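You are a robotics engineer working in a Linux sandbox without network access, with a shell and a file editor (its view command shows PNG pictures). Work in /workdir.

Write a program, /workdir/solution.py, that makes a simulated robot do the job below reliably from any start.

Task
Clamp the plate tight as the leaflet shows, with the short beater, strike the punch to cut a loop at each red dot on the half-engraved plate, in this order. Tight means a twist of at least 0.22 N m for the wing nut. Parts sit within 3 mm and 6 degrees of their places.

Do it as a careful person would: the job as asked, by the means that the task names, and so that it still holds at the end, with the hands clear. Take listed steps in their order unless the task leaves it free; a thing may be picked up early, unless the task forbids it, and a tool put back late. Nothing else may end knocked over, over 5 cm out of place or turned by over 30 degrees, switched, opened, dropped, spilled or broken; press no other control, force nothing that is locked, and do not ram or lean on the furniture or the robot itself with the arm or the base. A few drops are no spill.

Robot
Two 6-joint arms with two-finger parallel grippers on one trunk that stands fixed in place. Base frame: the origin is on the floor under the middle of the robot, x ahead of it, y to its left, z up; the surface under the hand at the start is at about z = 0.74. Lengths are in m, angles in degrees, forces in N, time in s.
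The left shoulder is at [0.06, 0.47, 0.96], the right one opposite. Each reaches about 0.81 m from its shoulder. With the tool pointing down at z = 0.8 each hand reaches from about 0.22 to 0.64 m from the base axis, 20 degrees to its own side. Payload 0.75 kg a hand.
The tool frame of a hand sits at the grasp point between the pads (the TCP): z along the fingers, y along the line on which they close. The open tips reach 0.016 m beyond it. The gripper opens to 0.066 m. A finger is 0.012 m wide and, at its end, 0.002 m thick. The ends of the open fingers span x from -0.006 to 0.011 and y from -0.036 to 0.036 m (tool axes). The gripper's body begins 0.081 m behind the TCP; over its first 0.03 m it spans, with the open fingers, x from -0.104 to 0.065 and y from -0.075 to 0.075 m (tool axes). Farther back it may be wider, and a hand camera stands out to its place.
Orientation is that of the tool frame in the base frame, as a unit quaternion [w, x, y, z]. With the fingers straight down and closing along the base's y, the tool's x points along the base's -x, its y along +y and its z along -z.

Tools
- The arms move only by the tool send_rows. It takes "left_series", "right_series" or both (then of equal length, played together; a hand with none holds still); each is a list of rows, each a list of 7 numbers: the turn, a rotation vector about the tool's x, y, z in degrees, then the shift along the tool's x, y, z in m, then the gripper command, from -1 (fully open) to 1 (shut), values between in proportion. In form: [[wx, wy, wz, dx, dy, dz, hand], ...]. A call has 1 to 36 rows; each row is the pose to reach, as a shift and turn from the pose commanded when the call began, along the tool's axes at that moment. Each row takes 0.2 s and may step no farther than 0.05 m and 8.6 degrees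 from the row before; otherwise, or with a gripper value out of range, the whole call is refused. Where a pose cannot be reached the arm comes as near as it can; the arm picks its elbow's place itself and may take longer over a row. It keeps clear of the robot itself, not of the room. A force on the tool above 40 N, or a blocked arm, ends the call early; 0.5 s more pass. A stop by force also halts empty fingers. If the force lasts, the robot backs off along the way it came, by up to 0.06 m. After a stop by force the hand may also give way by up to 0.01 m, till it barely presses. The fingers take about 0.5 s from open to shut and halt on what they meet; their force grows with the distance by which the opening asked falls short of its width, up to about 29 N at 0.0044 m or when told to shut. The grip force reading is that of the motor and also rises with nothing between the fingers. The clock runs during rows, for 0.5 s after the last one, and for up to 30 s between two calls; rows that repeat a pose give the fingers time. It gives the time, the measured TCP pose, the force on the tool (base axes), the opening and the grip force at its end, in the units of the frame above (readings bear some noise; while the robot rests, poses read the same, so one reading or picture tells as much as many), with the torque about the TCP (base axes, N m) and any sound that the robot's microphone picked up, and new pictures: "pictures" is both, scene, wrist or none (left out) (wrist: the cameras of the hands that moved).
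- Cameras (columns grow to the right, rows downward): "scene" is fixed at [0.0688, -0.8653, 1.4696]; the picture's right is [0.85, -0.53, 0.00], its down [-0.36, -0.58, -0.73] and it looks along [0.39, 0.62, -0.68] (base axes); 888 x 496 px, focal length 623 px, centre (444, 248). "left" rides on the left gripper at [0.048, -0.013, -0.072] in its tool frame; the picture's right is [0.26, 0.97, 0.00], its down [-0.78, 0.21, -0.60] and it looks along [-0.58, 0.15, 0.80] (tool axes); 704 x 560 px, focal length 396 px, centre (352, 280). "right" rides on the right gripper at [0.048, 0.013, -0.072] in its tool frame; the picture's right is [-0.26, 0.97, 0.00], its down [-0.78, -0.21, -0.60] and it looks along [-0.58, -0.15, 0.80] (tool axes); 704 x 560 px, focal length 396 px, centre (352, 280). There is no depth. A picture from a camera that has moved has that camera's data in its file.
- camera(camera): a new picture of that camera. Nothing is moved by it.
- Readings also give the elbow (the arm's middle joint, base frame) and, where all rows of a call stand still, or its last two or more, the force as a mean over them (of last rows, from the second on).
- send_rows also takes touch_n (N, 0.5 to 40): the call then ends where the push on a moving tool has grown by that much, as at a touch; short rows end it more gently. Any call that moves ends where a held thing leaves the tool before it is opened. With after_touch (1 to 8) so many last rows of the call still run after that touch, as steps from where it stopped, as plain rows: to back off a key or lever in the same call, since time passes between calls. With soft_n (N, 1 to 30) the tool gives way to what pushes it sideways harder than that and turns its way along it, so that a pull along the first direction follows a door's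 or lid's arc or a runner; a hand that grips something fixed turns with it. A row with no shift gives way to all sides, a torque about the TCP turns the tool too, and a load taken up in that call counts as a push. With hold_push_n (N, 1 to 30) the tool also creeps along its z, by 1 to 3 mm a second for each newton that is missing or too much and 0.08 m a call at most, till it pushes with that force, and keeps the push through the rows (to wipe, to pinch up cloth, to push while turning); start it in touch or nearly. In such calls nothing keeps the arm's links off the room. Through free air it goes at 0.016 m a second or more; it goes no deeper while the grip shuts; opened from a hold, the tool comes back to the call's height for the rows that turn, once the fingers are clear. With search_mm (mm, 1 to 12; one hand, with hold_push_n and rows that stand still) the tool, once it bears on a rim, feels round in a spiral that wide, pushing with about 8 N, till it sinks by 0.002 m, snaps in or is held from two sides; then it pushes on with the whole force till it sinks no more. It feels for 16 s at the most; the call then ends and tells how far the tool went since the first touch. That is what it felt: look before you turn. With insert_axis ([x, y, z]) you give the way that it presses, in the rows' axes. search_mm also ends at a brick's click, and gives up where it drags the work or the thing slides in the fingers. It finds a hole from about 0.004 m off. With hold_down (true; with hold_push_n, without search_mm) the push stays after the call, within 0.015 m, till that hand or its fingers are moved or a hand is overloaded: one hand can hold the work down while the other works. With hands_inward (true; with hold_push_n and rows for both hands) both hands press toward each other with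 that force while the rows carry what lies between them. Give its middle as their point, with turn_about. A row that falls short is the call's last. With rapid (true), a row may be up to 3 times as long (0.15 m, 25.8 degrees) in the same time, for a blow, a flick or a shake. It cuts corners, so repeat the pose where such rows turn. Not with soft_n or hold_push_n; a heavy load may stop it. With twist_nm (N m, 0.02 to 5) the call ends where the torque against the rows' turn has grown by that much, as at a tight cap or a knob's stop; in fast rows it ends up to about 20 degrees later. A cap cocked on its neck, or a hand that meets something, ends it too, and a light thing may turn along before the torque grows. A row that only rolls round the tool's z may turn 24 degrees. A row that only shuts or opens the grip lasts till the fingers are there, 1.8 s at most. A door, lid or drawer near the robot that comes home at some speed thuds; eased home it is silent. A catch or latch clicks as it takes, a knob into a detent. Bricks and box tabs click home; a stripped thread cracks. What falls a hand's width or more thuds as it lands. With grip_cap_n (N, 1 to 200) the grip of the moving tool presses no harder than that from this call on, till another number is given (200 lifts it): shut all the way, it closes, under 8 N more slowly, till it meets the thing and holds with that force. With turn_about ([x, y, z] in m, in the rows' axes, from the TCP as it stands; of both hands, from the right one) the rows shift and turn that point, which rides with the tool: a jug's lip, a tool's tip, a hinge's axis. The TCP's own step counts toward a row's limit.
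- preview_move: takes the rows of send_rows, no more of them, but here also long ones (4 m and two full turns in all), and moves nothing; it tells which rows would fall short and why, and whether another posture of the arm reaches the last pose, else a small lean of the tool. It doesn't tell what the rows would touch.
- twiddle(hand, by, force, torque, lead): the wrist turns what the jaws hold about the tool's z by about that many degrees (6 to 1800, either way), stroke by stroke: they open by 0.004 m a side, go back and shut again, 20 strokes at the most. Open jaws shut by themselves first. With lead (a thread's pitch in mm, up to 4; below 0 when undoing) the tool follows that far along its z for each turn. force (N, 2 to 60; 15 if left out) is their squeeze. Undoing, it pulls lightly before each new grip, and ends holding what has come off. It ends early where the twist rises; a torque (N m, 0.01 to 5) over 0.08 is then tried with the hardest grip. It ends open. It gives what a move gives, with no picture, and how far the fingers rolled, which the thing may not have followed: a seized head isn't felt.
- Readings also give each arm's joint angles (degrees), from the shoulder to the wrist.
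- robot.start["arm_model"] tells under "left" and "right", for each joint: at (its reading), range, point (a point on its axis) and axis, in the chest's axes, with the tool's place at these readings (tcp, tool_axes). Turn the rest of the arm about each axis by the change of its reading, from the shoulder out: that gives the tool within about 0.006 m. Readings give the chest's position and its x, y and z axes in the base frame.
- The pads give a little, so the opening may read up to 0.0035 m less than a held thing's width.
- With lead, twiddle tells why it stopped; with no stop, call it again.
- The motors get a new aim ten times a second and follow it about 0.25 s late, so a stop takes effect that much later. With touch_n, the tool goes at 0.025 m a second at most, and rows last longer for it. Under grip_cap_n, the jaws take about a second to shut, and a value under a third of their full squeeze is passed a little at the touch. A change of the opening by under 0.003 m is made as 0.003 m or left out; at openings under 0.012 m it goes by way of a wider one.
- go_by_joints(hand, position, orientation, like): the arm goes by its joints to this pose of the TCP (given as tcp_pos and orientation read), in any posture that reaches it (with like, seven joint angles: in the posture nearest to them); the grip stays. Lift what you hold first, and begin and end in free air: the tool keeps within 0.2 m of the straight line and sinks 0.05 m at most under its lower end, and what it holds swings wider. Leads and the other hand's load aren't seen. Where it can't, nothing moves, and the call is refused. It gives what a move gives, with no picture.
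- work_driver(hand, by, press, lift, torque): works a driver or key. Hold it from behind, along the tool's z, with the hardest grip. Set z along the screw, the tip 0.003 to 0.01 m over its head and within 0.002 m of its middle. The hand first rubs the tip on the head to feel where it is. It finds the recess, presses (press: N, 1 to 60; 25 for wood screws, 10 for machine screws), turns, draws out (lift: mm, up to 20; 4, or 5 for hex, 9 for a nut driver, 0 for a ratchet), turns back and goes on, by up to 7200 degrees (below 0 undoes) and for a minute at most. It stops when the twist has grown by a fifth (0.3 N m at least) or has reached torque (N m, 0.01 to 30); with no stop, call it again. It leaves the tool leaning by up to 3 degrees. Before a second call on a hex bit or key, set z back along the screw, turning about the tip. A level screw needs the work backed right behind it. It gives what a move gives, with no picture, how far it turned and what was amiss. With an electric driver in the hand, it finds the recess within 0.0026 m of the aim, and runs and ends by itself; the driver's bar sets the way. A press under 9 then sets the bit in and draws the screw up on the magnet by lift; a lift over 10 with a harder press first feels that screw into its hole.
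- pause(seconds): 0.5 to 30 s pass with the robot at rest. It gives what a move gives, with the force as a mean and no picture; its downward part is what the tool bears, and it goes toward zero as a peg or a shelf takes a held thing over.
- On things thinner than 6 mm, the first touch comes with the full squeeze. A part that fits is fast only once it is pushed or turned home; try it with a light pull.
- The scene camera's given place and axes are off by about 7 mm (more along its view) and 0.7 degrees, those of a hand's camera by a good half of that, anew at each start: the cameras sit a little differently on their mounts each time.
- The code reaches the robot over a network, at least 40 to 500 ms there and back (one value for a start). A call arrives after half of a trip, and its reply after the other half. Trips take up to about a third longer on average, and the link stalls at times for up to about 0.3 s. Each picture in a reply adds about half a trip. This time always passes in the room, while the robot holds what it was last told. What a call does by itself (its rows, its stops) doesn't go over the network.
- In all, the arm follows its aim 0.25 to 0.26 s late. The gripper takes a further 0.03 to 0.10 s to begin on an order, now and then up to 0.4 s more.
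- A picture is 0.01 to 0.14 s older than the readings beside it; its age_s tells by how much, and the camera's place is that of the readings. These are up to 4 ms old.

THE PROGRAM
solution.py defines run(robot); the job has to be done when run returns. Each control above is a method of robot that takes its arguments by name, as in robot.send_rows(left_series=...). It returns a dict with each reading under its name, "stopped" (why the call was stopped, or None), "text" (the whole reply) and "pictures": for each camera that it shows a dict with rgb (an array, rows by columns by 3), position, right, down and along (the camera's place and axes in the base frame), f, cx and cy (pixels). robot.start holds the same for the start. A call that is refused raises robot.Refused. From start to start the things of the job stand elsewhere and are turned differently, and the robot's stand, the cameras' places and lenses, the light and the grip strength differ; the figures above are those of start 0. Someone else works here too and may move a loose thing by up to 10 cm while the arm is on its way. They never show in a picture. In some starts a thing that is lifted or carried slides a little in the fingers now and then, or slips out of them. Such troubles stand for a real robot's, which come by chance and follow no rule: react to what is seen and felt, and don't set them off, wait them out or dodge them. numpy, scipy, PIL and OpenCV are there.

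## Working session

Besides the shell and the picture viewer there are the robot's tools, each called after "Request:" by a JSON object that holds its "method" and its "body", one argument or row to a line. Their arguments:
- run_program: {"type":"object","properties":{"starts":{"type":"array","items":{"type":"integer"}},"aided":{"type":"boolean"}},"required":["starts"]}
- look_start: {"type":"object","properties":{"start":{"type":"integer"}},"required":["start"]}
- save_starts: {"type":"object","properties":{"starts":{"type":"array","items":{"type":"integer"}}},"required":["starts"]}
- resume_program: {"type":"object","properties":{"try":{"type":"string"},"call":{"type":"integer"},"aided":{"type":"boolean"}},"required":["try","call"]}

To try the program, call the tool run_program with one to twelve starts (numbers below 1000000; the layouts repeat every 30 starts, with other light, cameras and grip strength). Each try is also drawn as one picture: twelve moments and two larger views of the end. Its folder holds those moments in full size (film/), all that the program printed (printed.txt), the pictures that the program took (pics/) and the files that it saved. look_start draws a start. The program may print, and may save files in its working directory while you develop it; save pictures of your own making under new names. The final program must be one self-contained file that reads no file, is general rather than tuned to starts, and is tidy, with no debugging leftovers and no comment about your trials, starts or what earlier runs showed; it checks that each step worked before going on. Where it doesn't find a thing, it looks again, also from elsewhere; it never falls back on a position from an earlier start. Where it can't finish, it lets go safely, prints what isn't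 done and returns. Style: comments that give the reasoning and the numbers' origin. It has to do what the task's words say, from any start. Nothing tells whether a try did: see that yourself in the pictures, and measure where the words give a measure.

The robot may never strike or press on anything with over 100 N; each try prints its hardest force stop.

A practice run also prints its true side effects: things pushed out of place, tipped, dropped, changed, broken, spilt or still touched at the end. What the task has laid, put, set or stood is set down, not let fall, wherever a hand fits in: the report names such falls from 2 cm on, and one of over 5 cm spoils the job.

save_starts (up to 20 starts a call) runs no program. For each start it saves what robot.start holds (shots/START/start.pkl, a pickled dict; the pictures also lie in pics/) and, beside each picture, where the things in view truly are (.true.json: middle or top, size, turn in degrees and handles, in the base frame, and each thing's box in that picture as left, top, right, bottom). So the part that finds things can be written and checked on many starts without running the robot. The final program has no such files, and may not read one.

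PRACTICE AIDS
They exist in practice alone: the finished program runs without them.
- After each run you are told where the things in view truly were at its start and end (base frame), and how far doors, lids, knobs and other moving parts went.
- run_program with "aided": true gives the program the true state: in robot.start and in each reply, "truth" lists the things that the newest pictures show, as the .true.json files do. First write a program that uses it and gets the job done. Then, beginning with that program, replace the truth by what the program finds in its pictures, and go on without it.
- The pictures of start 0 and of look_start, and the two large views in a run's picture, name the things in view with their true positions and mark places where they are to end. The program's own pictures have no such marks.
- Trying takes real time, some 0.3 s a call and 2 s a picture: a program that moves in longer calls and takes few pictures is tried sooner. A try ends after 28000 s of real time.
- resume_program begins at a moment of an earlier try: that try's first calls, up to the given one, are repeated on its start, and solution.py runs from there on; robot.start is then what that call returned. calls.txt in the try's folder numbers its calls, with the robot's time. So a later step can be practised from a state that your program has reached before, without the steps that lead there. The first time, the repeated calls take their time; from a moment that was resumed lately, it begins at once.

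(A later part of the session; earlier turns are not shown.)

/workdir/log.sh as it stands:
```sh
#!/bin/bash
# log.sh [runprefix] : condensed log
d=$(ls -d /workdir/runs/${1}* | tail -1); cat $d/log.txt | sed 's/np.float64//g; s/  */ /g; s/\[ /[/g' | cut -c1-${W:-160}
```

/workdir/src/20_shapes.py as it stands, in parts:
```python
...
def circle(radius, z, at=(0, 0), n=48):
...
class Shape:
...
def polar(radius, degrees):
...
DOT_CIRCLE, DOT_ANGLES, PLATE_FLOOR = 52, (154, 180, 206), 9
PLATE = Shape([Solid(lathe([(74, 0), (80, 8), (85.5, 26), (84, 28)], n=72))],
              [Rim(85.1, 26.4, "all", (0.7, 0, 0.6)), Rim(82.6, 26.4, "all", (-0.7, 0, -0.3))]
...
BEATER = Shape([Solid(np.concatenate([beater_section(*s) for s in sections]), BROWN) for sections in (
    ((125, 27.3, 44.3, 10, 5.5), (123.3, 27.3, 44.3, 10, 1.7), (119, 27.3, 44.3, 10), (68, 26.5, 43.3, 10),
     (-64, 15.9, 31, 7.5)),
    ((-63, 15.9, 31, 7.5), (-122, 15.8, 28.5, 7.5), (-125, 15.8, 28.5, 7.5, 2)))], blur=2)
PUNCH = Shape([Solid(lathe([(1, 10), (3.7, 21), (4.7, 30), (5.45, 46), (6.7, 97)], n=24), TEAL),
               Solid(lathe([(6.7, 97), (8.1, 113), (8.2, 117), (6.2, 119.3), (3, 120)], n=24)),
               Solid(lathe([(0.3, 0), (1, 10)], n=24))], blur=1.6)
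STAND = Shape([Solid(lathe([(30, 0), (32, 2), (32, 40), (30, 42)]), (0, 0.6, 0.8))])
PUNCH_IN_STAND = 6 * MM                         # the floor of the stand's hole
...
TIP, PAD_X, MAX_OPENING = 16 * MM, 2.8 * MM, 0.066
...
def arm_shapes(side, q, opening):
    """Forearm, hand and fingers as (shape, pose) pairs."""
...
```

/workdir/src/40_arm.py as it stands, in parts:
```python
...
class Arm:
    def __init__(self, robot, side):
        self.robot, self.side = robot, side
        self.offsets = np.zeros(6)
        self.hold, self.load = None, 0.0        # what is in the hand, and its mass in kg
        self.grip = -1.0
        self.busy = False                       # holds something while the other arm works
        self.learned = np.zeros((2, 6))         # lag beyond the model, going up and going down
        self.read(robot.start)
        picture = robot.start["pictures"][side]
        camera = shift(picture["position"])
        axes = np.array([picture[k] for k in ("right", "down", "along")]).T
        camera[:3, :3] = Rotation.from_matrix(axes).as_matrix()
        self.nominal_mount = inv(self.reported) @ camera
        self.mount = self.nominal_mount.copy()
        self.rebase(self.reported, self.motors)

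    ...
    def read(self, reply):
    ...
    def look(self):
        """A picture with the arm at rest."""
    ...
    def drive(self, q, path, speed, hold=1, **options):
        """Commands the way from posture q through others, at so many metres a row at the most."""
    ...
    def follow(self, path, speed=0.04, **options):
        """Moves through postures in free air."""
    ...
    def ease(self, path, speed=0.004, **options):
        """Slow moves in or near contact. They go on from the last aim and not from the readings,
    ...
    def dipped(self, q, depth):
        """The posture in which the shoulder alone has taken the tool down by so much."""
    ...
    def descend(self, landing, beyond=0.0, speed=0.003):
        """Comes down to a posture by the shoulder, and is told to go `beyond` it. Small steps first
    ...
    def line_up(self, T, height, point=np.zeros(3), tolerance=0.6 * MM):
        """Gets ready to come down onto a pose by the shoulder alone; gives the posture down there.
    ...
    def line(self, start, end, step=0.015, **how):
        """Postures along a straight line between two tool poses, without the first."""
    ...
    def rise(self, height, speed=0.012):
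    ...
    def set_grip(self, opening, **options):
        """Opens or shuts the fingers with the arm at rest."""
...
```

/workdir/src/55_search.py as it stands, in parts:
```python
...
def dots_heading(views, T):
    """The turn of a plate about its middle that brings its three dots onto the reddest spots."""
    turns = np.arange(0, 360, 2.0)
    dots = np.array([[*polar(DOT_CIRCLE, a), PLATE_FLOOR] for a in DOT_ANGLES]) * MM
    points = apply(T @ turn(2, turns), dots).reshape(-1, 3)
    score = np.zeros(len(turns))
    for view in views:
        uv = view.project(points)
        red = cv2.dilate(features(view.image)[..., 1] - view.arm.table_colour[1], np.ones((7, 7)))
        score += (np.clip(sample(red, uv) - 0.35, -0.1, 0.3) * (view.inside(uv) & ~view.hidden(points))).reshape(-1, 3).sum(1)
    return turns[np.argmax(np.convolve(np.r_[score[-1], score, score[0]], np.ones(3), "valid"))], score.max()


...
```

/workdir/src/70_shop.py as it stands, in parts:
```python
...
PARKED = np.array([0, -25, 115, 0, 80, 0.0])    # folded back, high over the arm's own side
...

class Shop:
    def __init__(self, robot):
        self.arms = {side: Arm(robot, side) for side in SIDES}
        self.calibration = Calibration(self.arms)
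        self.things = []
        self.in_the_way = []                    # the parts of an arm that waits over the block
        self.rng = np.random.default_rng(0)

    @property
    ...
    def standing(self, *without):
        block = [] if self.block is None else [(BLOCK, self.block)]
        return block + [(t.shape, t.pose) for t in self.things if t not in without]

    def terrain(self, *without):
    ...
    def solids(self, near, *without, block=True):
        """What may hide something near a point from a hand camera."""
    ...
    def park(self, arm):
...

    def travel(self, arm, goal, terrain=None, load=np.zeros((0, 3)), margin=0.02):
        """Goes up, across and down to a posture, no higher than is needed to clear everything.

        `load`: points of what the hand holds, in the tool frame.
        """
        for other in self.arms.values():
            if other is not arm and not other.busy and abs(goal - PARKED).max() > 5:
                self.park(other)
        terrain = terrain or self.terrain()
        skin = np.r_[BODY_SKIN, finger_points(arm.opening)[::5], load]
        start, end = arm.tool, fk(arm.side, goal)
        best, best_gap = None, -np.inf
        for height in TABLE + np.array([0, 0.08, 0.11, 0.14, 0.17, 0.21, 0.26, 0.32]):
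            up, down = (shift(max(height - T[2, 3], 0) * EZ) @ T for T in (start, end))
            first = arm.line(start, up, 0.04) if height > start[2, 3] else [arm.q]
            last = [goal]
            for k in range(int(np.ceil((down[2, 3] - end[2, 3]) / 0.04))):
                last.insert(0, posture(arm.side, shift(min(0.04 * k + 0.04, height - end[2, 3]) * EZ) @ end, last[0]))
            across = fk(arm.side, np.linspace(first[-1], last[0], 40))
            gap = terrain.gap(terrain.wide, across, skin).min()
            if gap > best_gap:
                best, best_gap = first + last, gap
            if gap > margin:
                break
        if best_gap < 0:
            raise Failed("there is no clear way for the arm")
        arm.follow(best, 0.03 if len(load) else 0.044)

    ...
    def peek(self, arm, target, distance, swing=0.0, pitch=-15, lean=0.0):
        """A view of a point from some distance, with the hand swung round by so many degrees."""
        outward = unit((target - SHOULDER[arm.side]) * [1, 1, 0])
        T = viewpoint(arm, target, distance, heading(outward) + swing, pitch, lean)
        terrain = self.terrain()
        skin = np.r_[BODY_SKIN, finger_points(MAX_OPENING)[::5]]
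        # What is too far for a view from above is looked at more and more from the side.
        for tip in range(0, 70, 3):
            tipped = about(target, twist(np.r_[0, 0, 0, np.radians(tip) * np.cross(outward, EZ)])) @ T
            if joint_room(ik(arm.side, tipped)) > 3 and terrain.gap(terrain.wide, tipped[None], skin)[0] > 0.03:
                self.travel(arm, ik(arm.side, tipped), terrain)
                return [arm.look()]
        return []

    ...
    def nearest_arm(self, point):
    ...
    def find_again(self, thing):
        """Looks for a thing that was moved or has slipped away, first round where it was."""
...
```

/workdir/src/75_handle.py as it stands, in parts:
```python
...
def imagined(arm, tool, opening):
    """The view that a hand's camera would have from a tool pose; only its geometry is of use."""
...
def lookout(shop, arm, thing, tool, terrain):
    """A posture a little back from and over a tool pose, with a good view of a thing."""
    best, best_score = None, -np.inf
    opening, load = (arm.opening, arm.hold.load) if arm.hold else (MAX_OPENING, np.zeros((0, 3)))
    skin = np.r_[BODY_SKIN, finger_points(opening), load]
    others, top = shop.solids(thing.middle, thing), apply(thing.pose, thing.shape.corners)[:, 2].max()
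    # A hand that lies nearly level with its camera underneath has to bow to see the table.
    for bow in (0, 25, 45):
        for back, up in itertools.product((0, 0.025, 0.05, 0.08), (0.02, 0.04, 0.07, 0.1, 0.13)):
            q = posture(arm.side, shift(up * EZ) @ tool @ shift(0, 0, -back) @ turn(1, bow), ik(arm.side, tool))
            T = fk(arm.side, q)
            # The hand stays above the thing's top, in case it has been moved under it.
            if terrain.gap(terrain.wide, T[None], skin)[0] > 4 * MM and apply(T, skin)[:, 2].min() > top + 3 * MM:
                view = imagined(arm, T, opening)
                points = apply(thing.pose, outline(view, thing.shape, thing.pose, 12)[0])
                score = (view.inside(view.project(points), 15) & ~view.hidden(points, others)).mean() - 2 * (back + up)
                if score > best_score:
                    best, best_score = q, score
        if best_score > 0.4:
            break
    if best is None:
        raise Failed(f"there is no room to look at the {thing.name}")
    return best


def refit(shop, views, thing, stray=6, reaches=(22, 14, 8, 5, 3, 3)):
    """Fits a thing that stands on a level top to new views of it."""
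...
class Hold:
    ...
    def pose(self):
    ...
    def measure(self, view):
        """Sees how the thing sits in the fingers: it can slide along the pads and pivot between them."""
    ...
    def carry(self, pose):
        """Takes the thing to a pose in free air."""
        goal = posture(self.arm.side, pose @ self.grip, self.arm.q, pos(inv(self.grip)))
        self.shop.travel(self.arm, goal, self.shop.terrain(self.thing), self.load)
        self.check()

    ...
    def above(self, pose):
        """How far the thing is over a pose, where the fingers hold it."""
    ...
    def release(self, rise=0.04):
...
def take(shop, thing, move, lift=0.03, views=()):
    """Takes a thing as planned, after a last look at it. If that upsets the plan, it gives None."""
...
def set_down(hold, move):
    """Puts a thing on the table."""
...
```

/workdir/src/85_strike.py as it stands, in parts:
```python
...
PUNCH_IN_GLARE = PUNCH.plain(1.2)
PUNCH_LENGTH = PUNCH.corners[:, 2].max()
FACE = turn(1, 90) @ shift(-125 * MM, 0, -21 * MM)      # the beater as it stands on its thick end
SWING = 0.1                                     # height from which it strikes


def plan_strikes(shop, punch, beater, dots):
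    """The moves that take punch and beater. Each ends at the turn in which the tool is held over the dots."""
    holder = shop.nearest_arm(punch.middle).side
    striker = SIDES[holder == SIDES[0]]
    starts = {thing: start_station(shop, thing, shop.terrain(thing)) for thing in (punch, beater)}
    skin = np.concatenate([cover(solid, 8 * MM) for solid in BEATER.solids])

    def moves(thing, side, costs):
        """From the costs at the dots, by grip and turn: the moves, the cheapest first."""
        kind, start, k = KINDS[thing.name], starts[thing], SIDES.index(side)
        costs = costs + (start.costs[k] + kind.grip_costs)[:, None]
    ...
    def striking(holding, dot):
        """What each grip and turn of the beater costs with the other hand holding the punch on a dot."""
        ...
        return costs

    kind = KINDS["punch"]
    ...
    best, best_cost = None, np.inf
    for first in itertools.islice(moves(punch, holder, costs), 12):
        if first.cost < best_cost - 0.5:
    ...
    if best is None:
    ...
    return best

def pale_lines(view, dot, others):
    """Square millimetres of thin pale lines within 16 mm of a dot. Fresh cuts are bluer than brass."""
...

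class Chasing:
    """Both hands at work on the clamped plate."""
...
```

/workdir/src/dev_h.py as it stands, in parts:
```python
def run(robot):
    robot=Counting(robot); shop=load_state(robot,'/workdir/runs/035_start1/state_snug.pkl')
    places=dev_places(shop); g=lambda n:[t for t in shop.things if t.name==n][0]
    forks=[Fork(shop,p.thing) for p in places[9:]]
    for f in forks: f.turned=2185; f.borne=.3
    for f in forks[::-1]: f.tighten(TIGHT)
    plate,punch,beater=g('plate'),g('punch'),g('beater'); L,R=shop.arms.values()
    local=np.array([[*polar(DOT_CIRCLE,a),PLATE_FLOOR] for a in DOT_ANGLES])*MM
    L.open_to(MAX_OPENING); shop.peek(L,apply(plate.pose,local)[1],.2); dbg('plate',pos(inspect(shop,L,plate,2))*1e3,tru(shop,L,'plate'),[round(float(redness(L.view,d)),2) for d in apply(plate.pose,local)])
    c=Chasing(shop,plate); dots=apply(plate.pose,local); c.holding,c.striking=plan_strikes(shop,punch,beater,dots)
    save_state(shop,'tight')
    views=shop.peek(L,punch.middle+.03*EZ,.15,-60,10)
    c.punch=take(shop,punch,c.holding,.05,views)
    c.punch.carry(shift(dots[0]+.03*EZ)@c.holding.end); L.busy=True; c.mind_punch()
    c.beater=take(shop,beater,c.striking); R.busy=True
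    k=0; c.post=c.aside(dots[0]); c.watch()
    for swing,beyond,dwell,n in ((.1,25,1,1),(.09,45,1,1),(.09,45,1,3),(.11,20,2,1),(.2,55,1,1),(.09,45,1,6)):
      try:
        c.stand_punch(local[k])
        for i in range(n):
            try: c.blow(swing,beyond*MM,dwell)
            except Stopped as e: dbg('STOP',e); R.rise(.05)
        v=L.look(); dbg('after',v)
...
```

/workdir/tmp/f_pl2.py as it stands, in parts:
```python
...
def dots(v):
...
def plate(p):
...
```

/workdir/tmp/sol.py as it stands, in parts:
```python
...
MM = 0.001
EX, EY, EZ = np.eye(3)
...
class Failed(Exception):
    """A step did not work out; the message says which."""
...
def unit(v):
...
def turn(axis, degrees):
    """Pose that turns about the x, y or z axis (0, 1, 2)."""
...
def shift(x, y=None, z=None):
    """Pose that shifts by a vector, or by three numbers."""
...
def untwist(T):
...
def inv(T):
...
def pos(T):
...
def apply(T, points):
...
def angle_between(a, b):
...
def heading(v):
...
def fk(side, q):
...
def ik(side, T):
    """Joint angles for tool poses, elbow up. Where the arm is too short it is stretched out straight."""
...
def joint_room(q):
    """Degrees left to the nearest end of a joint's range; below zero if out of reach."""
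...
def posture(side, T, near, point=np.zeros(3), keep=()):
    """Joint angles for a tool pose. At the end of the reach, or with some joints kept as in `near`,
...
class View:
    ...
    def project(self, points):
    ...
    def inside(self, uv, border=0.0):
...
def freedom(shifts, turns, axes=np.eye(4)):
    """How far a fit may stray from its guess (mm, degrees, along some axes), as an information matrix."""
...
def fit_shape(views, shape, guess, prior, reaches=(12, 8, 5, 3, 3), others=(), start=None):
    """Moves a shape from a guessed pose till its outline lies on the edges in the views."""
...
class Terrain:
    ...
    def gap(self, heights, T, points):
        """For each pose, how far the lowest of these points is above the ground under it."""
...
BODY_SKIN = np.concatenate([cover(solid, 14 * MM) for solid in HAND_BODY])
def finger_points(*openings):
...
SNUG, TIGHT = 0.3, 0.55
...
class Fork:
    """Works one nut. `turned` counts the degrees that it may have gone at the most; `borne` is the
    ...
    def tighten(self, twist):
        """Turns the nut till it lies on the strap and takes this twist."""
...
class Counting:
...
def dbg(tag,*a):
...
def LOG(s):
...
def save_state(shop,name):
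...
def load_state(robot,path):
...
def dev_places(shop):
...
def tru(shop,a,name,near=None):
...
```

```bash
cd /workdir; python3 - <<'E'
import re
def sub(path,a,b,n=1):
    s=open(path).read(); assert s.count(a)>=1,(path,a); open(path,'w').write(s.replace(a,b) if n==0 else s.replace(a,b,n))
# held things are never part of what stands; travel knows the load
sub('src/70_shop.py','''        return block + [(t.shape, t.pose) for t in self.things if t not in without]
''','''        without += tuple(arm.hold.thing for arm in self.arms.values() if arm.hold)
        return block + [(t.shape, t.pose) for t in self.things if t not in without]

    def named(self, name):
        return [thing for thing in self.things if thing.name == name]
''')
sub('src/70_shop.py','''    def travel(self, arm, goal, terrain=None, load=np.zeros((0, 3)), margin=0.02):
        """Goes up, across and down to a posture, no higher than is needed to clear everything.

        `load`: points of what the hand holds, in the tool frame.
        """
        for other in self.arms.values():
            if other is not arm and not other.busy and abs(goal - PARKED).max() > 5:
                self.park(other)
        terrain = terrain or self.terrain()
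        skin = np.r_[BODY_SKIN, finger_points(arm.opening)[::5], load]
''','''    def travel(self, arm, goal, terrain=None, margin=0.02):
        """Goes up, across and down to a posture, no higher than is needed to clear everything."""
        for other in self.arms.values():
            if other is not arm and not other.hold and abs(goal - PARKED).max() > 5:
                self.park(other)
        terrain, skin = terrain or self.terrain(), hand_skin(arm, arm.opening)
''')
sub('src/70_shop.py','0.03 if len(load) else 0.044','0.03 if arm.hold else 0.044')
sub('src/70_shop.py','''        terrain = self.terrain()
        skin = np.r_[BODY_SKIN, finger_points(MAX_OPENING)[::5]]
''','''        terrain, skin = self.terrain(), hand_skin(arm, MAX_OPENING)
''')
sub('src/70_shop.py','''class Shop:''','''def hand_skin(arm, opening):
    """Points on a hand and on what it holds, in the tool's frame."""
    load = [arm.hold.load] if arm.hold else []
    return np.concatenate([BODY_SKIN, finger_points(opening)[::3], *load])


class Shop:''')
sub('src/40_arm.py','''        self.busy = False                       # holds something while the other arm works
''','')
sub('src/75_handle.py','''    opening, load = (arm.opening, arm.hold.load) if arm.hold else (MAX_OPENING, np.zeros((0, 3)))
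    skin = np.r_[BODY_SKIN, finger_points(opening), load]
''','''    opening = arm.opening if arm.hold else MAX_OPENING
    skin = hand_skin(arm, opening)
''')
sub('src/75_handle.py','self.shop.travel(self.arm, goal, self.shop.terrain(self.thing), self.load)','self.shop.travel(self.arm, goal)')
sub('src/20_shapes.py','''PLATE = Shape(''','''DOTS = np.array([[*polar(DOT_CIRCLE, a), PLATE_FLOOR] for a in DOT_ANGLES]) * MM
PLATE = Shape(''')
sub('src/55_search.py','''    dots = np.array([[*polar(DOT_CIRCLE, a), PLATE_FLOOR] for a in DOT_ANGLES]) * MM
    points = apply(T @ turn(2, turns), dots)''','''    points = apply(T @ turn(2, turns), DOTS)''')
s=open('src/85_strike.py').read()
s=s.replace('SWING = 0.1                                     # height from which it strikes','''SWING = 0.16                                    # height from which it strikes''')
s=s.replace('''def plan_strikes(shop, punch, beater, dots):
    """The moves that take punch and beater. Each ends at the turn in which the tool is held over the dots."""
    holder = shop.nearest_arm(punch.middle).side
''','''def plan_strikes(shop, punch, beater, dots, holding=None):
    """The moves that take punch and beater, unless `holding` has taken the punch already.
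    Each ends at the turn in which the tool is held over the dots."""
    holder = holding.side if holding else shop.nearest_arm(punch.middle).side
''')
s=s.replace('''    for first in itertools.islice(moves(punch, holder, costs), 12):''','''    for first in [holding] if holding else itertools.islice(moves(punch, holder, costs), 12):''')
a=s.index('class Chasing')
s=s[:a]+'''def sight_stand(shop, arm, tool=None):
    """Sees where the punch's stand is now, from near a tool pose or else from above; gives the views."""
    stand, = shop.named("stand")
    for attempt in range(3):
        if tool is None:
            views = shop.peek(arm, stand.middle + 0.06 * EZ, 0.15, -60, 10)
        else:
            shop.travel(arm, lookout(shop, arm, stand, shift(pos(stand.pose)) @ tool, shop.terrain()))
            views = [arm.look()]
        fit = refit(shop, views, stand)
        dbg("stand", stand, *views, fit, (pos(fit.pose) - pos(stand.pose)) * 1e3)
        if fit.match > 0.45:
            stand.pose = fit.pose
            return views
        shop.find_again(stand)
    raise Failed("the punch's stand is not seen clearly")


class Chasing:
    """Both hands at work on the clamped plate."""

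    def __init__(self, shop):
        self.shop = shop
        self.plate, self.stand = shop.named("plate")[0], shop.named("stand")[0]
        self.dots = apply(self.plate.pose, DOTS)
        self.punch = self.beater = None         # the holds on them
        self.holding = self.striking = None     # the plans for them
        self.post = None                        # the posture in which the striking arm stands aside
        self.bias = np.zeros(3)                 # where the holding arm must aim, less where the dot is

    def take_tools(self):
        shop = self.shop
        punch, beater = shop.named("punch")[0], shop.named("beater")[0]
        for attempt in range(8):
            try:
                if not self.punch:
                    # A second view from the side tells how far away the slim punch is.
                    views = sight_stand(shop, shop.nearest_arm(self.stand.middle))
                    punch.pose = self.stand.pose @ shift(PUNCH_IN_STAND * EZ)
                    self.holding = plan_strikes(shop, punch, beater, self.dots)[0]
                    self.punch = take(shop, punch, self.holding, 0.05, views)
                    if not self.punch:
                        continue
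                    self.punch.carry(shift(self.dots[0] + 0.03 * EZ) @ self.holding.end)
                    self.mind_punch()
                self.striking = plan_strikes(shop, punch, beater, self.dots, self.holding)[1]
                self.beater = take(shop, beater, self.striking)
                if self.beater:
                    return
            except Lost as trouble:
                dbg("TROUBLE", trouble)
                if self.punch:
                    shop.find_again(beater)
        raise Failed("punch and beater could not be taken")

    def mind_punch(self, *poses):
        """Makes the holding arm an obstacle for the other, as it is and with the punch at these poses."""
        hold, arm = self.punch, self.punch.arm
        self.shop.in_the_way = []
        for q in [arm.q] + [ik(arm.side, T @ hold.grip) for T in poses]:
            self.shop.in_the_way += arm_shapes(arm.side, q, arm.opening) + [(PUNCH, fk(arm.side, q) @ inv(hold.grip))]

    def screens(self):
        """What may hide the punch or the plate from the striking hand's camera."""
        return self.shop.solids(self.plate.middle, self.plate) + [
            (solid, T) for shape, T in self.shop.in_the_way if shape is not PUNCH for solid in shape.solids]

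    def aside(self, dot):
        """A posture of the striking arm from which its camera sees the tip on a dot, past the beater."""
        shop, hold, n = self.shop, self.beater, 12000
        arm, terrain = hold.arm, shop.terrain()
        # Random turns of the hand, each with the dot at a random place in the upper part of the picture.
        yaw, lean, pitch, u, v, distance = shop.rng.uniform((-70, -35, -90, -0.75, -0.55, 0.13),
                                                            (70, 35, 90, 0.75, 0.1, 0.26), (n, 6)).T
        axes = turn(2, yaw) @ self.striking.end @ FACE @ self.striking.grip @ turn(0, lean) @ turn(1, pitch)
        sight = arm.mount @ shift(distance[:, None] * unit(np.c_[u, v, np.ones(n)]))
        tools = shift(dot - pos(axes @ sight)) @ axes
        marks = dot + np.r_[circle(20, 3, n=8), circle(7, 20, n=6), circle(7, 40, n=6), circle(7, 60, n=6)] * MM
        view, seen = imagined(arm, np.eye(4), arm.opening), apply(inv(tools), marks).reshape(-1, 3)
        clear = view.inside(view.project(seen), 20) & ~view.hidden(seen, [(s, inv(hold.grip)) for s in BEATER.solids], 3 * MM)
        clear, eyes = clear.reshape(n, -1), pos(tools @ arm.mount)
        # Seen from straight above, the plate mirrors the ceiling lights.
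        q = ik(arm.side, tools)
        far = abs(q - ik(arm.side, shift(dot + PUNCH_LENGTH * EZ) @ self.striking.end @ FACE @ hold.grip)).max(1)
        scores = (3 * clear.mean(1) - 5 * distance - abs(angle_between(eyes - dot, EZ) - 50) / 25
                  - np.where(joint_room(q) < 3, np.inf, 0) - (far / 90) ** 2)
        others, skin = self.screens(), hand_skin(arm, arm.opening)
        best, best_score = None, -np.inf
        for k in np.argsort(-scores):
            if scores[k] <= best_score:
                break
            if terrain.gap(terrain.wide, tools[k:k + 1], skin)[0] > 0.015:
                hidden = imagined(arm, tools[k], arm.opening).hidden(marks, others, 3 * MM)
                score = scores[k] - 3 * (hidden & clear[k]).mean() - 2 * (hidden | ~clear[k])[:8].mean()
                if score > best_score:
                    best, best_score = q[k], score
        if best is None:
            raise Failed("there is no view of the punch's tip")
        dbg("aside", best_score, best)
        return best

    def watch(self, k):
        """A picture from aside, with the place of dot k as it shows there and what may hide things."""
        hold = self.beater
        if abs(hold.arm.q - self.post).max() > 3:
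            self.shop.travel(hold.arm, self.post)
        view = hold.arm.look()
        held = hold.measure(view)
        others = self.screens() + [(solid, hold.pose) for solid in BEATER.solids]
        fit = fit_shape([view], PLATE, self.plate.pose, freedom([2, 2, 1], [0.4] * 3), (10, 7, 5, 3, 3), others)
        dbg("watch", view, (BEATER, held), (PLATE, fit), (pos(fit.pose) - pos(self.plate.pose)) * 1e3,
            untwist(self.striking.grip @ inv(hold.grip)) * ([1e3] * 3 + [57.3] * 3))
        return view, apply(fit.pose, DOTS)[k] if fit.match > 0.4 else self.dots[k], others

    def stand_punch(self, k):
        """Stands the punch on dot k; gives how much pale line there is round it."""
        hold, arm = self.punch, self.punch.arm
        view = arm.look()
        dbg("punch", view, (PUNCH, hold.measure(view)), untwist(self.holding.grip @ inv(hold.grip)) * ([1e3] * 3 + [57.3] * 3))
        for attempt in range(10):
            goal = shift(self.dots[k] + self.bias) @ self.holding.end
            arm.descend(hold.line_up(goal, 10 * MM), 3 * MM)
            # The tip is on the plate when the hand no longer follows the shoulder's command.
            for _ in range(4):
                before = hold.above(goal)
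                arm.ease([arm.dipped(arm.aim, 3 * MM)], 0.003)
                dbg("lower", before * 1e3, hold.above(goal) * 1e3)
                if before - hold.above(goal) < 1.3 * MM:
                    break
            self.mind_punch()
            view, dot, others = self.watch(k)
            guess = shift(dot - self.dots[k] - self.bias) @ hold.pose
            guess[2, 3] = dot[2]
            fit = fit_shape([view], PUNCH_IN_GLARE, guess, freedom([4, 4, 0.2], [1, 1, 0.01]), (14, 9, 6, 4, 3, 3), others)
            miss = (pos(fit.pose) - dot) * [1, 1, 0]
            dbg("tip", view, (PUNCH, fit), miss * 1e3, angle_between(fit.pose[:3, 2], EZ), (pos(hold.pose) - pos(goal)) * 1e3, arm.force, self.bias * 1e3, tru(self.shop, self.beater.arm, 'punch'))
            if fit.match > 0.45:
                self.bias = pos(hold.pose) - self.dots[k] - miss
                if np.linalg.norm(miss) < (1.3 + 0.15 * attempt) * MM:
                    return pale_lines(view, dot, others)
            arm.rise(10 * MM, 0.006)
        raise Failed("the punch does not come to stand on its dot")

    def blow(self, heights):
        hold, arm = self.beater, self.beater.arm
        head = shift(pos(self.punch.pose @ shift(PUNCH_LENGTH * EZ)) - self.bias) @ self.striking.end @ FACE
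        touch = posture(arm.side, head @ hold.grip, arm.q)
        top = arm.dipped(touch, -SWING)
        self.shop.travel(arm, top)
        try:
            arm.drive(top, [arm.dipped(touch, -height * MM) for height in heights], 0.15, rapid=True)
        except Stopped as trouble:
            dbg("STOP", trouble)
            arm.follow([top], 0.03)

    def cut(self, k, blows):
        """Strikes till a loop shows round dot k."""
        goal = shift(self.dots[k] + self.bias) @ self.holding.end
        self.mind_punch(goal, shift(0.02 * EZ) @ goal)
        self.post = self.aside(self.dots[k])
        self.shop.travel(self.beater.arm, self.post)
        blank = np.inf
        for heights in blows:
            blank = min(blank, self.stand_punch(k))
            self.blow(heights)
            lines = pale_lines(*self.watch(k))
            dbg("blow", k, heights, blank, lines, tru(self.shop, self.beater.arm, 'punch'))
            self.punch.arm.rise(0.015, 0.006)
            self.mind_punch()
            # A whole loop covers about 120 square millimetres, glare and the punch's tip under 10.
            if lines - blank > 35:
                return
        raise Failed("the blows cut no loop")

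    def put_back(self):
        """Lays the beater down where it was taken, and stands the punch in its stand, turned as it was."""
        shop, hold = self.shop, self.punch
        set_down(self.beater, SimpleNamespace(end=self.beater.thing.pose, settle=np.eye(4)))
        shop.park(self.beater.arm)
        shop.in_the_way = []
        upright = shift(PUNCH_IN_STAND * EZ) @ turn(2, heading(self.holding.start[:3, 0]))
        sight_stand(shop, hold.arm, upright @ hold.grip)
        seat = shift(pos(self.stand.pose)) @ upright
        depth = STAND.corners[:, 2].max() - PUNCH_IN_STAND
        hold.carry(shift((depth + 0.015) * EZ) @ seat)
        hold.measure(hold.arm.look())
        hold.arm.descend(hold.line_up(shift(depth * EZ) @ seat, 0.01, MM))
        hold.arm.follow(hold.arm.line(hold.arm.tool, shift(1.5 * MM * EZ) @ seat @ hold.grip, 0.005), 0.004)
        dbg("in stand", (pos(hold.pose) - pos(seat)) * 1e3, hold.arm.force)
        hold.release(0.002)
        hold.arm.set_grip(hold.kind.wide)
        hold.arm.follow(hold.arm.line(hold.arm.tool, hold.arm.tool @ shift(0, 0, -0.035)), 0.01)
        shop.park(hold.arm)
'''
open('src/85_strike.py','w').write(s)
open('src/dev_h.py','w').write('''def run(robot):
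    robot=Counting(robot); shop=load_state(robot,'/workdir/runs/035_start1/state_snug.pkl')
    places=dev_places(shop)
    forks=[Fork(shop,p.thing) for p in places[9:]]
    for f in forks: f.turned=2185; f.borne=.3
    for f in forks[::-1]: f.tighten(TIGHT)
    L,R=shop.arms.values()
    c=Chasing(shop); c.take_tools()
    A=(90,-45,25,60)
    try:
        c.cut(0,[A,A,(85,-55,15,60),(85,-55,-55,15,60)])
        for _ in range(2):
            c.stand_punch(0); c.blow(A); dbg('more',pale_lines(*c.watch(0))); L.rise(.015,.006)
        LOG(str([ (t['name']) for t in R.reply.get('truth',[])]))
    except Failed as e: dbg('FAIL',e)
    for k,b in ((1,[(60,-30,30,60),(70,-40,25,60),(80,-45,25,60),A,(85,-55,15,60)]),(2,[(120,-15,50,60),(105,-30,40,60),A,(85,-55,15,60)])):
        try: c.cut(k,b)
        except Failed as e: dbg('FAIL',e)
    save_state(shop,'struck')
    c.put_back()
    dbg('end',shop.peek(L,c.dots[1],.2)[0]); shop.park(L)
''')
E
grep -n "busy\|, load)\|hold.load" src/[0-9]*.py; ./build.sh h
```

```text
src/10_kin.py:183:def gravity_torque(side, q, load):
src/70_shop.py:27:    load = [arm.hold.load] if arm.hold else []
built 2464
```

Request:
{"method": "resume_program", "body": {
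  "try": "runs/035_start1",
  "call": 786,
  "aided": true
}}

```text
start 1: the program ran to its end; ended at 2328 s after 392 calls; force stops 0; side effects: none; picture: runs/042_start1/film.png
truly, at the start (base frame, m): round anvil middle [0.417, 0.453, 0.749], turned -31.0 degrees; leather ring middle [0.619, 0.245, 0.749], turned -95.0 degrees; half-engraved plate middle [0.355, 0.283, 0.754], turned -86.0 degrees; heel post middle [0.444, -0.333, 0.76], turned -159.0 degrees; clamp strap middle [0.611, -0.185, 0.746], turned 166.0 degrees; heel post middle [0.489, -0.391, 0.76], turned -163.0 degrees; clamp strap middle [0.596, -0.394, 0.746], turned 93.0 degrees; heel post middle [0.45, -0.209, 0.76], turned 127.0 degrees; clamp strap middle [0.377, -0.21, 0.746], turned 131.0 degrees; wing nut middle [0.305, -0.162, 0.747], turned 159.0 degrees; wing nut middle [0.539, -0.281, 0.747], turned -21.0 degrees; wing nut middle [0.303, -0.249, 0.747], turned -102.0 degrees; short beater middle [0.439, -0.469, 0.762], turned 7.0 degrees
truly, at the end (base frame, m): half-engraved plate middle [0.454, -0.01, 0.796], turned -92.0 degrees; heel post middle [0.59, -0.01, 0.79], turned -93.0 degrees; clamp strap middle [0.401, -0.104, 0.816], turned -122.0 degrees; heel post middle [0.388, 0.107, 0.79], turned -93.0 degrees; clamp strap middle [0.4, 0.084, 0.816], turned 121.0 degrees; heel post middle [0.387, -0.127, 0.79], turned 23.0 degrees; clamp strap middle [0.563, -0.01, 0.816], turned 1.0 degrees; wing nut middle [0.401, -0.104, 0.835], turned 139.0 degrees; wing nut middle [0.563, -0.01, 0.835], turned 118.0 degrees; wing nut middle [0.401, 0.084, 0.835], turned 64.0 degrees; short beater middle [0.437, -0.463, 0.762], turned 6.0 degrees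; teal punch middle [0.646, 0.393, 0.805], turned -105.0 degrees; punch stand middle [0.641, 0.389, 0.761], turned -92.0 degrees
```

```bash
cd /workdir; W=200 ./log.sh 042 | grep -v "line_up\|lower\|stroke\| see \|watch\| punch m"
```

```text
[786 1584s] fork right 28
[786 1584s] fork left 0
[786 1584s] fork right 0
[843 1700s] stand stand m0.98/115 [-1.27 1.2 -0.33] #92
[852 1724s] at [2.45 -4.01 -0.84] [-1.37 0.1 -0.46]
[853 1726s] width 0.0103
[857 1741s] take beater m0.96/131 [-1.6 -0.7 1.5] #94
[869 1760s] at [1.08 -0.56 -0.65] [-0.22 3.11 0.89]
[870 1762s] width 0.0467
[871 1764s] aside 0.1159 [27.73 21.86 117.29 78.66 57.63 48.36]
[879 1781s] tip m0.81/37 [1.5 1.21 0. ] 1.482 [0.72 -0.5 -0.89] [-2.7 7.7 5.4] [0. 0. 0.] [-50.3 21. 80.7] y-148.0 t2 #97
[886 1792s] tip m0.78/36 [0.4 1.27 -0. ] 1.828 [0.46 0.89 -0.17] [-1. 2.5 7. ] [-0.78 -1.72 -0.89] [-52.3 21. 80.7] y-150.0 t2 #99
[890 1802s] blow 0 (90, -45, 25, 60) 0 0 [-52.3 21. 80.7] y-150.0 t2
[899 1815s] tip m0.82/33 [0.61 -1.86 -0. ] 0.1714 [0.72 -1.97 -0.05] [-1.7 5.9 6.9] [-0.71 -2.1 -1.06] [-49.3 18. 80.7] y-149.0 t0 #103
[907 1826s] tip m0.72/29 [-0.45 1.08 -0. ] 0.1778 [-0.01 1.09 -0.1 ] [-2.8 3.1 8.3] [-0.6 -2.21 -1.11] [-50.3 20. 80.7] y-149.0 t1 #105
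[911 1837s] blow 0 (90, -45, 25, 60) 0 0 [-50.3 20. 80.7] y-149.0 t1
[921 1851s] tip m0.75/32 [1.13 -0.68 -0. ] 0.3412 [0.81 -0.67 -0.25] [-1.7 5.5 7.1] [-0.16 -2.2 -1.21] [-48.3 19. 80.7] y-149.0 t1 #109
[928 1861s] tip m0.70/30 [0.31 0.68 -0. ] 0.5733 [0.62 0.62 -0.09] [0.1 1.2 9. ] [-0.48 -2.2 -1.46] [-50.3 20. 80.7] y-149.0 t1 #111
[932 1872s] blow 0 (85, -55, 15, 60) 0 0 [-49.3 20. 80.7] y-150.0 t1
[940 1884s] tip m0.72/32 [1.28 -0.37 0. ] 0.4371 [0.9 -0.53 0.29] [-1.6 4.1 6. ] [-0.18 -2.25 -1.55] [-48.3 18. 80.7] y-149.0 t1 #115
[948 1895s] tip m0.64/28 [0.49 0.98 -0. ] 0.3733 [0.56 0.96 0.16] [-0.7 1.3 4.9] [-0.56 -2.42 -1.26] [-49.3 20. 80.7] y-150.0 t1 #117
[952 1906s] blow 0 (85, -55, -55, 15, 60) 0 0 [-49.3 19. 80.7] y-150.0 t2
[953 1909s] FAIL the blows cut no loop
[953 1909s] aside 0.2394 [23.4 36.13 85.14 55.24 48.68 84.45]
[962 1926s] tip m0.56/43 [-0.44 -0.48 0. ] 1.718 [0.5 0.08 -1.13] [-2.6 5.1 6.3] [-0.49 -2.44 -1.11] [-58.4 -2.9 80.7] y-149.0 t1 #121
[966 1938s] blow 1 (60, -30, 30, 60) 0 0 [-57.4 -3.9 80.7] y-149.0 t1
[975 1952s] tip m0.56/43 [0.51 0.61 0. ] 1.475 [1.26 0.81 0.67] [-1.4 1.6 6.8] [0.45 -1.89 -2.23] [-56.4 -1.9 80.7] y-150.0 t1 #125
[979 1963s] blow 1 (70, -40, 25, 60) 0 0 [-55.4 -1.9 80.7] y-150.0 t1
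[988 1976s] tip m0.63/43 [0.21 -3.06 0. ] 1.124 [0.86 -3.04 0. ] [-0.8 -0.8 4.1] [1.19 -1.69 -1.56] [-55.4 -4.9 80.7] y-150.0 t1 #129
[995 1987s] tip m0.49/41 [-0.14 2.31 0. ] 0.9884 [-0.19 1.94 -2.11] [-1.3 1.4 5.8] [1.83 -1.66 -1.56] [-55.4 -0.9 80.7] y-150.0 t1 #131
[1001 1996s] tip m0.68/41 [0.08 -1.72 0. ] 0.4953 [0.72 -1.82 0.11] [-3.5 8.5 7.8] [1.79 -2.03 -3.67] [-54.4 -6. 80.7] y-150.0 t2 #133
[1007 2005s] tip m0.62/40 [-0.63 2.44 0. ] 0.6442 [-0.43 2.56 -0.25] [-1.4 5.3 8.7] [2.43 -2.13 -3.56] [-55.4 -0.9 80.7] y-150.0 t2 #135
[1015 2017s] tip m0.57/42 [1.6 -1.4 0. ] 1.379 [1.37 -1.27 0.08] [-1.9 6.2 6.5] [2.63 -2.01 -3.81] [-53.4 -4. 80.7] y-150.0 t1 #137
[1022 2026s] tip m0.53/40 [-0.3 1.41 0. ] 0.7241 [-0.06 1.15 -0.08] [-1.1 1.6 6.3] [2.39 -1.89 -3.74] [-55.4 -1.9 80.7] y-150.0 t2 #139
[1026 2038s] blow 1 (80, -45, 25, 60) 0 0 [-54.4 -2. 80.7] y-150.0 t2
[1037 2053s] tip m0.61/41 [1.34 -1.44 -0. ] 0.1877 [1.18 -0.86 1.84] [-1.6 4.9 6.6] [2.63 -2.15 -3.82] [-53.4 -4. 80.7] y-149.0 t3 #143
[1045 2064s] tip m0.59/41 [0.29 0.75 0. ] 0.5444 [0.5 0.51 -0.02] [-1.6 3.7 7. ] [2.47 -1.57 -1.98] [-54.4 -3. 80.7] y-150.0 t4 #145
[1049 2076s] blow 1 (90, -45, 25, 60) 0 0 [-53.4 -3. 80.7] y-150.0 t4
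[1059 2090s] tip m0.49/41 [0.03 0.69 0. ] 0.8902 [0.58 0.83 -0.05] [-0.2 1.9 6.3] [2.68 -1.81 -2.01] [-55.4 -1.9 80.7] y-150.0 t3 #149
[1063 2102s] blow 1 (85, -55, 15, 60) 0 0 [-55.4 -1.9 80.7] y-150.0 t3
[1064 2105s] FAIL the blows cut no loop
[1064 2105s] aside -0.1223 [25.34 32.72 91.04 62.4 43.6 81.95]
[1073 2120s] tip m0.53/64 [-0.05 -1.13 0. ] 0.8997 [0.83 -1.79 0.22] [-2.5 7.1 6. ] [3.23 -1.67 -2.06] [-49.6 -27. 80.7] y-149.0 t3 #153
[1077 2132s] blow 2 (120, -15, 50, 60) 0 0 [-49.6 -28. 80.7] y-149.0 t3
[1085 2144s] tip m0.52/46 [-0.9 1.47 0. ] 1.679 [0.44 0.47 0.2 ] [-0.8 4.7 5.8] [4.11 -2.32 -1.83] [-50.5 -26. 80.7] y-150.0 t2 #157
[1095 2159s] tip m0.48/56 [1.39 -0.8 -0. ] 2.107 [0.69 0.03 -0.35] [-2.4 5.5 5.8] [5.45 -3.32 -1.63] [-46.6 -28. 80.7] y-149.0 t5 #159
[1103 2170s] tip m0.44/50 [0.62 1.04 0. ] 1.22 [0.94 0.94 0.19] [-0.5 3.5 6.7] [4.75 -2.49 -1.98] [-47.5 -26. 80.7] y-149.0 t5 #161
[1110 2180s] tip m0.48/44 [-0.35 1.64 0. ] 0.7 [0.47 0.71 0.17] [-1.1 3.1 5.4] [4.75 -2.49 -1.98] [-48.5 -25. 80.7] y-150.0 t4 #163
[1114 2192s] blow 2 (105, -30, 40, 60) 0 0 [-48.5 -26. 80.7] y-150.0 t4
[1122 2204s] tip m0.55/51 [-0.57 -0.28 0. ] 2.903 [0.65 -0.2 -0.42] [-1.9 4.6 4.3] [5.57 -3.42 -1.81] [-46.6 -28. 80.7] y-149.0 t6 #167
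[1126 2216s] blow 2 (90, -45, 25, 60) 0 0 [-45.6 -28. 80.7] y-149.0 t7
[1134 2228s] tip m0.53/47 [-0.14 1.6 0. ] 1.486 [0.35 1.16 -0.36] [-0.1 -0.5 4.4] [6.79 -3.34 -2.23] [-46.6 -27. 80.7] y-149.0 t6 #171
[1142 2239s] tip m0.60/42 [0.33 0.9 0. ] 0.4872 [0.34 0.65 0.41] [0.3 4.2 6.1] [7.28 -3.79 -2.59] [-47.6 -27. 80.7] y-150.0 t5 #173
[1146 2251s] blow 2 (85, -55, 15, 60) 0 0 [-46.6 -27. 80.7] y-150.0 t6
[1147 2253s] FAIL the blows cut no loop
[1147 2253s] STATE struck at call 1147
[1149 2261s] held beater m0.93/116 #175
[1154 2268s] down 2.271
[1160 2283s] stand stand m0.72/123 [-3.11 0.7 -0.69] #176
[1169 2302s] in stand [-1.96 0.73 -0.36] [-7. 1.9 3.7]
[1177 2322s] end #177
```

View /workdir/runs/042_start1/film.png

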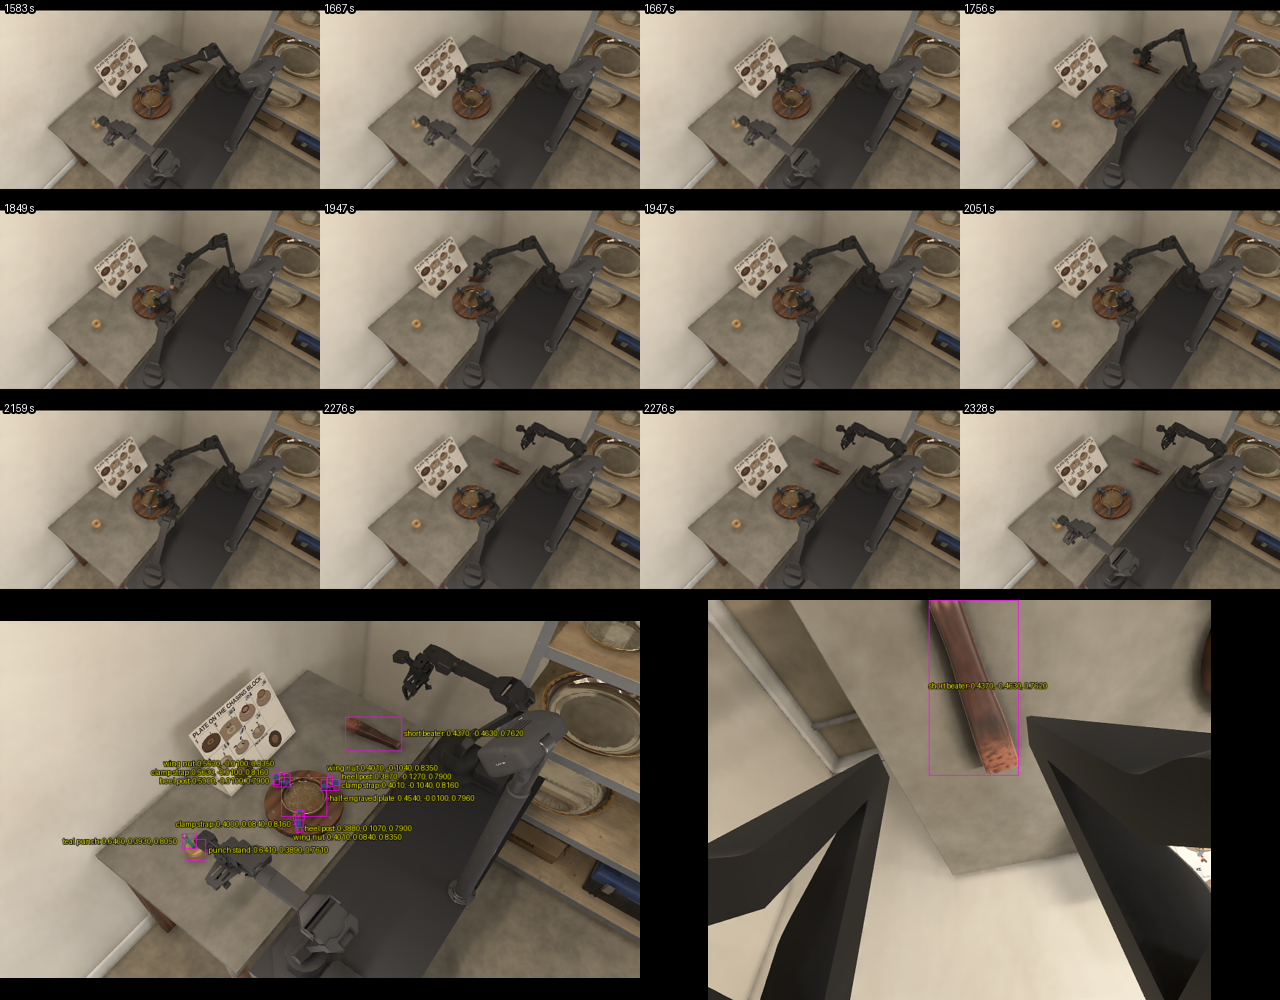

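```bash
cd /workdir; W=200 ./log.sh 042 | grep "watch\| punch m" | head -50; python3 tmp/m.py 042 2 0.9 177 100 118 150; grep -n -E "^(88[7-9]|890|95[0-2]) " runs/042_start1/calls.txt
```

```text
[845 1708s] take punch m0.80/224 [0.1 0.3 -1.1] #93
[873 1772s] punch m0.84/119 [-4.19 -0.24 1.69 -0.29 4.27 0.36] #95
[879 1781s] watch m0.83/96 m0.83/95 [1.31 -1.65 -0.89] [2.59 -0.56 -1.83 -1.26 1.1 0.91] #96
[886 1792s] watch m0.86/97 m0.88/90 [1.18 -1.96 -0.86] [3.83 -0.45 -1.49 -1.23 1.05 0.9 ] #98
[890 1802s] watch m0.85/98 m0.87/101 [1.57 -1.61 -0.87] [5.6 -0.36 -2.64 -1.18 0.82 0.86] #100
[892 1805s] punch m0.86/120 [-4.22 -0.04 1.73 -0.05 4.25 0.1 ] #101
[899 1815s] watch m0.85/100 m0.84/101 [1.44 -1.67 -0.85] [6.41 -0.34 -2.45 -1.19 1.08 0.76] #102
[907 1826s] watch m0.90/101 m0.87/107 [1.68 -1.7 -0.98] [7.08 -0.29 -2.18 -1.19 1.41 0.62] #104
[911 1837s] watch m0.86/101 m0.88/100 [1.26 -1.77 -0.92] [7.14 -0.29 -2.07 -1.18 1.46 0.66] #106
[913 1840s] punch m0.88/118 [-4.29 0. 1.56 0.03 4.19 -0.03] #107
[921 1851s] watch m0.86/101 m0.87/102 [1.43 -1.93 -0.94] [7.4 -0.27 -1.95 -1.2 1.65 0.6 ] #108
[928 1861s] watch m0.87/101 m0.86/104 [1.22 -1.61 -0.89] [7.39 -0.27 -1.91 -1.19 1.68 0.63] #110
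[932 1872s] watch m0.80/99 m0.89/101 [1.04 -1.61 -0.87] [8.52 -0.42 -4.52 -1.15 0.2 0.44] #112
[934 1876s] punch m0.85/121 [-4.45 -0.14 1.83 -0.05 3.91 0.02] #113
[940 1884s] watch m0.86/104 m0.86/102 [1.1 -1.62 -0.89] [11.23 -0.42 -3.93 -1.08 -0.7 0.42] #114
[948 1895s] watch m0.84/106 m0.86/108 [1.38 -1.7 -0.89] [14.41 -0.2 -2.89 -1.04 0.09 0.36] #116
[952 1906s] watch m0.83/108 m0.88/100 [1.25 -1.71 -0.93] [15.56 -0.05 -3.45 -1.08 -0.07 -0.26] #118
[955 1916s] punch m0.88/119 [-4.34 0.09 1.62 0.1 4.05 -0.21] #119
[962 1926s] watch m0.93/113 m0.57/123 [0.59 0.12 0.13] [16.72 -0.12 -3.06 -1.3 0.93 -0.55] #120
[966 1938s] watch m0.94/113 m0.57/135 [0.62 0.02 0.03] [17.14 -0.12 -2.94 -1.42 1.12 -0.6 ] #122
[968 1941s] punch m0.93/121 [-4.04 0.27 2.53 0.26 4.08 -0.44] #123
[975 1952s] watch m0.94/113 m0.63/115 [0.9 -0.08 0.04] [17.19 -0.18 -2.84 -1.61 1.31 -0.6 ] #124
[979 1963s] watch m0.96/112 m0.57/130 [0.57 0.09 0.02] [17.13 -0.23 -2.79 -1.76 1.25 -0.49] #126
[981 1966s] punch m0.93/121 [-3.9 0.16 2.36 0.15 4.21 -0.4 ] #127
[988 1976s] watch m0.95/110 m0.64/110 [0.53 0.1 0.18] [16.81 -0.3 -2.98 -1.88 1.21 -0.47] #128
[995 1987s] watch m0.91/110 m0.76/105 [0.8 -0.24 -0.06] [16.67 -0.37 -3.02 -1.98 1.24 -0.42] #130
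[1001 1996s] watch m0.91/110 m0.79/101 [0.73 -0.3 -0.07] [16.52 -0.41 -3.09 -2.05 1.25 -0.41] #132
[1007 2005s] watch m0.91/110 m0.76/100 [1. -0.01 -0.02] [16.39 -0.44 -2.98 -2.12 1.36 -0.35] #134
[1015 2017s] watch m0.95/111 m0.76/98 [0.88 -0.07 -0.19] [16.08 -0.53 -3.21 -2.1 1.26 -0.21] #136
[1022 2026s] watch m0.94/111 m0.72/98 [0.94 0.03 -0.17] [15.95 -0.53 -3.24 -2.08 1.29 -0.18] #138
[1026 2038s] watch m0.95/110 m0.60/121 [0.24 -0.07 0.1 ] [16.47 -0.43 -2.93 -2.14 1.53 -0.32] #140
[1028 2041s] punch m0.86/122 [-3.4 0.28 4.12 0.17 4.29 -0.54] #141
[1037 2053s] watch m0.95/110 m0.60/106 [0.19 0.18 0.12] [16.44 -0.43 -2.95 -2.17 1.62 -0.32] #142
[1045 2064s] watch m0.94/110 m0.59/106 [0.52 -0.05 0. ] [16.43 -0.45 -2.9 -2.19 1.72 -0.28] #144
[1049 2076s] watch m0.95/111 m0.63/121 [0.57 0.06 0.06] [18.9 -0.44 -3.71 -2.06 1.23 -0.45] #146
[1051 2079s] punch m0.85/123 [-3.27 0.46 4.05 0.27 4.55 -0.75] #147
[1059 2090s] watch m0.95/112 m0.57/111 [0.42 0.01 0.08] [19.51 -0.53 -3.91 -1.98 1.35 -0.36] #148
[1063 2102s] watch m0.95/112 m0.60/125 [0.47 0.3 0.2 ] [18.96 -0.54 -3.59 -2.07 1.32 -0.11] #150
[1066 2109s] punch m0.89/123 [-3.26 0.48 4.17 0.29 4.65 -0.86] #151
[1073 2120s] watch m0.93/113 m0.79/95 [1.14 -0.95 0.34] [19.38 -0.43 -3.27 -2.03 1.74 -0.1 ] #152
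[1077 2132s] watch m0.91/114 m0.75/97 [1.05 -1.07 0.3 ] [19.73 -0.4 -3.1 -1.96 1.98 -0.01] #154
[1079 2135s] punch m0.87/122 [-3.23 0.65 4.18 0.45 4.85 -1.02] #155
[1085 2144s] watch m0.92/114 m0.71/99 [1.02 -0.72 0.45] [19.89 -0.37 -3. -1.97 2.17 -0.07] #156
[1095 2159s] watch m0.91/114 m0.74/92 [1.13 -0.86 0.53] [20.05 -0.35 -2.72 -1.96 2.48 -0.03] #158
[1103 2170s] watch m0.90/114 m0.73/96 [1.13 -0.85 0.45] [20.22 -0.36 -2.72 -1.95 2.6 -0.04] #160
[1110 2180s] watch m0.93/114 m0.71/96 [1.14 -1.05 0.33] [19.96 -0.39 -2.95 -1.96 2.49 -0.05] #162
[1114 2192s] watch m0.92/114 m0.69/97 [1.03 -1. 0.37] [19.81 -0.37 -3.19 -1.94 2.45 -0.01] #164
[1116 2196s] punch m0.82/122 [-3.02 0.76 3.92 0.49 5.23 -1.09] #165
[1122 2204s] watch m0.90/114 m0.73/94 [1.36 -1.01 0.32] [19.96 -0.36 -2.89 -2. 2.72 0.02] #166
[1126 2216s] watch m0.96/114 m0.72/92 [1.09 -0.95 0.35] [19.75 -0.38 -3.06 -2.02 2.68 0.02] #168
887:887 1795.5 s send_rows
888:888 1797.3 s send_rows
889:889 1800.9 s send_rows
890:890 1801.9 s send_rows
950:950 1901.6 s send_rows
951:951 1905.5 s send_rows
952:952 1906.5 s send_rows
```

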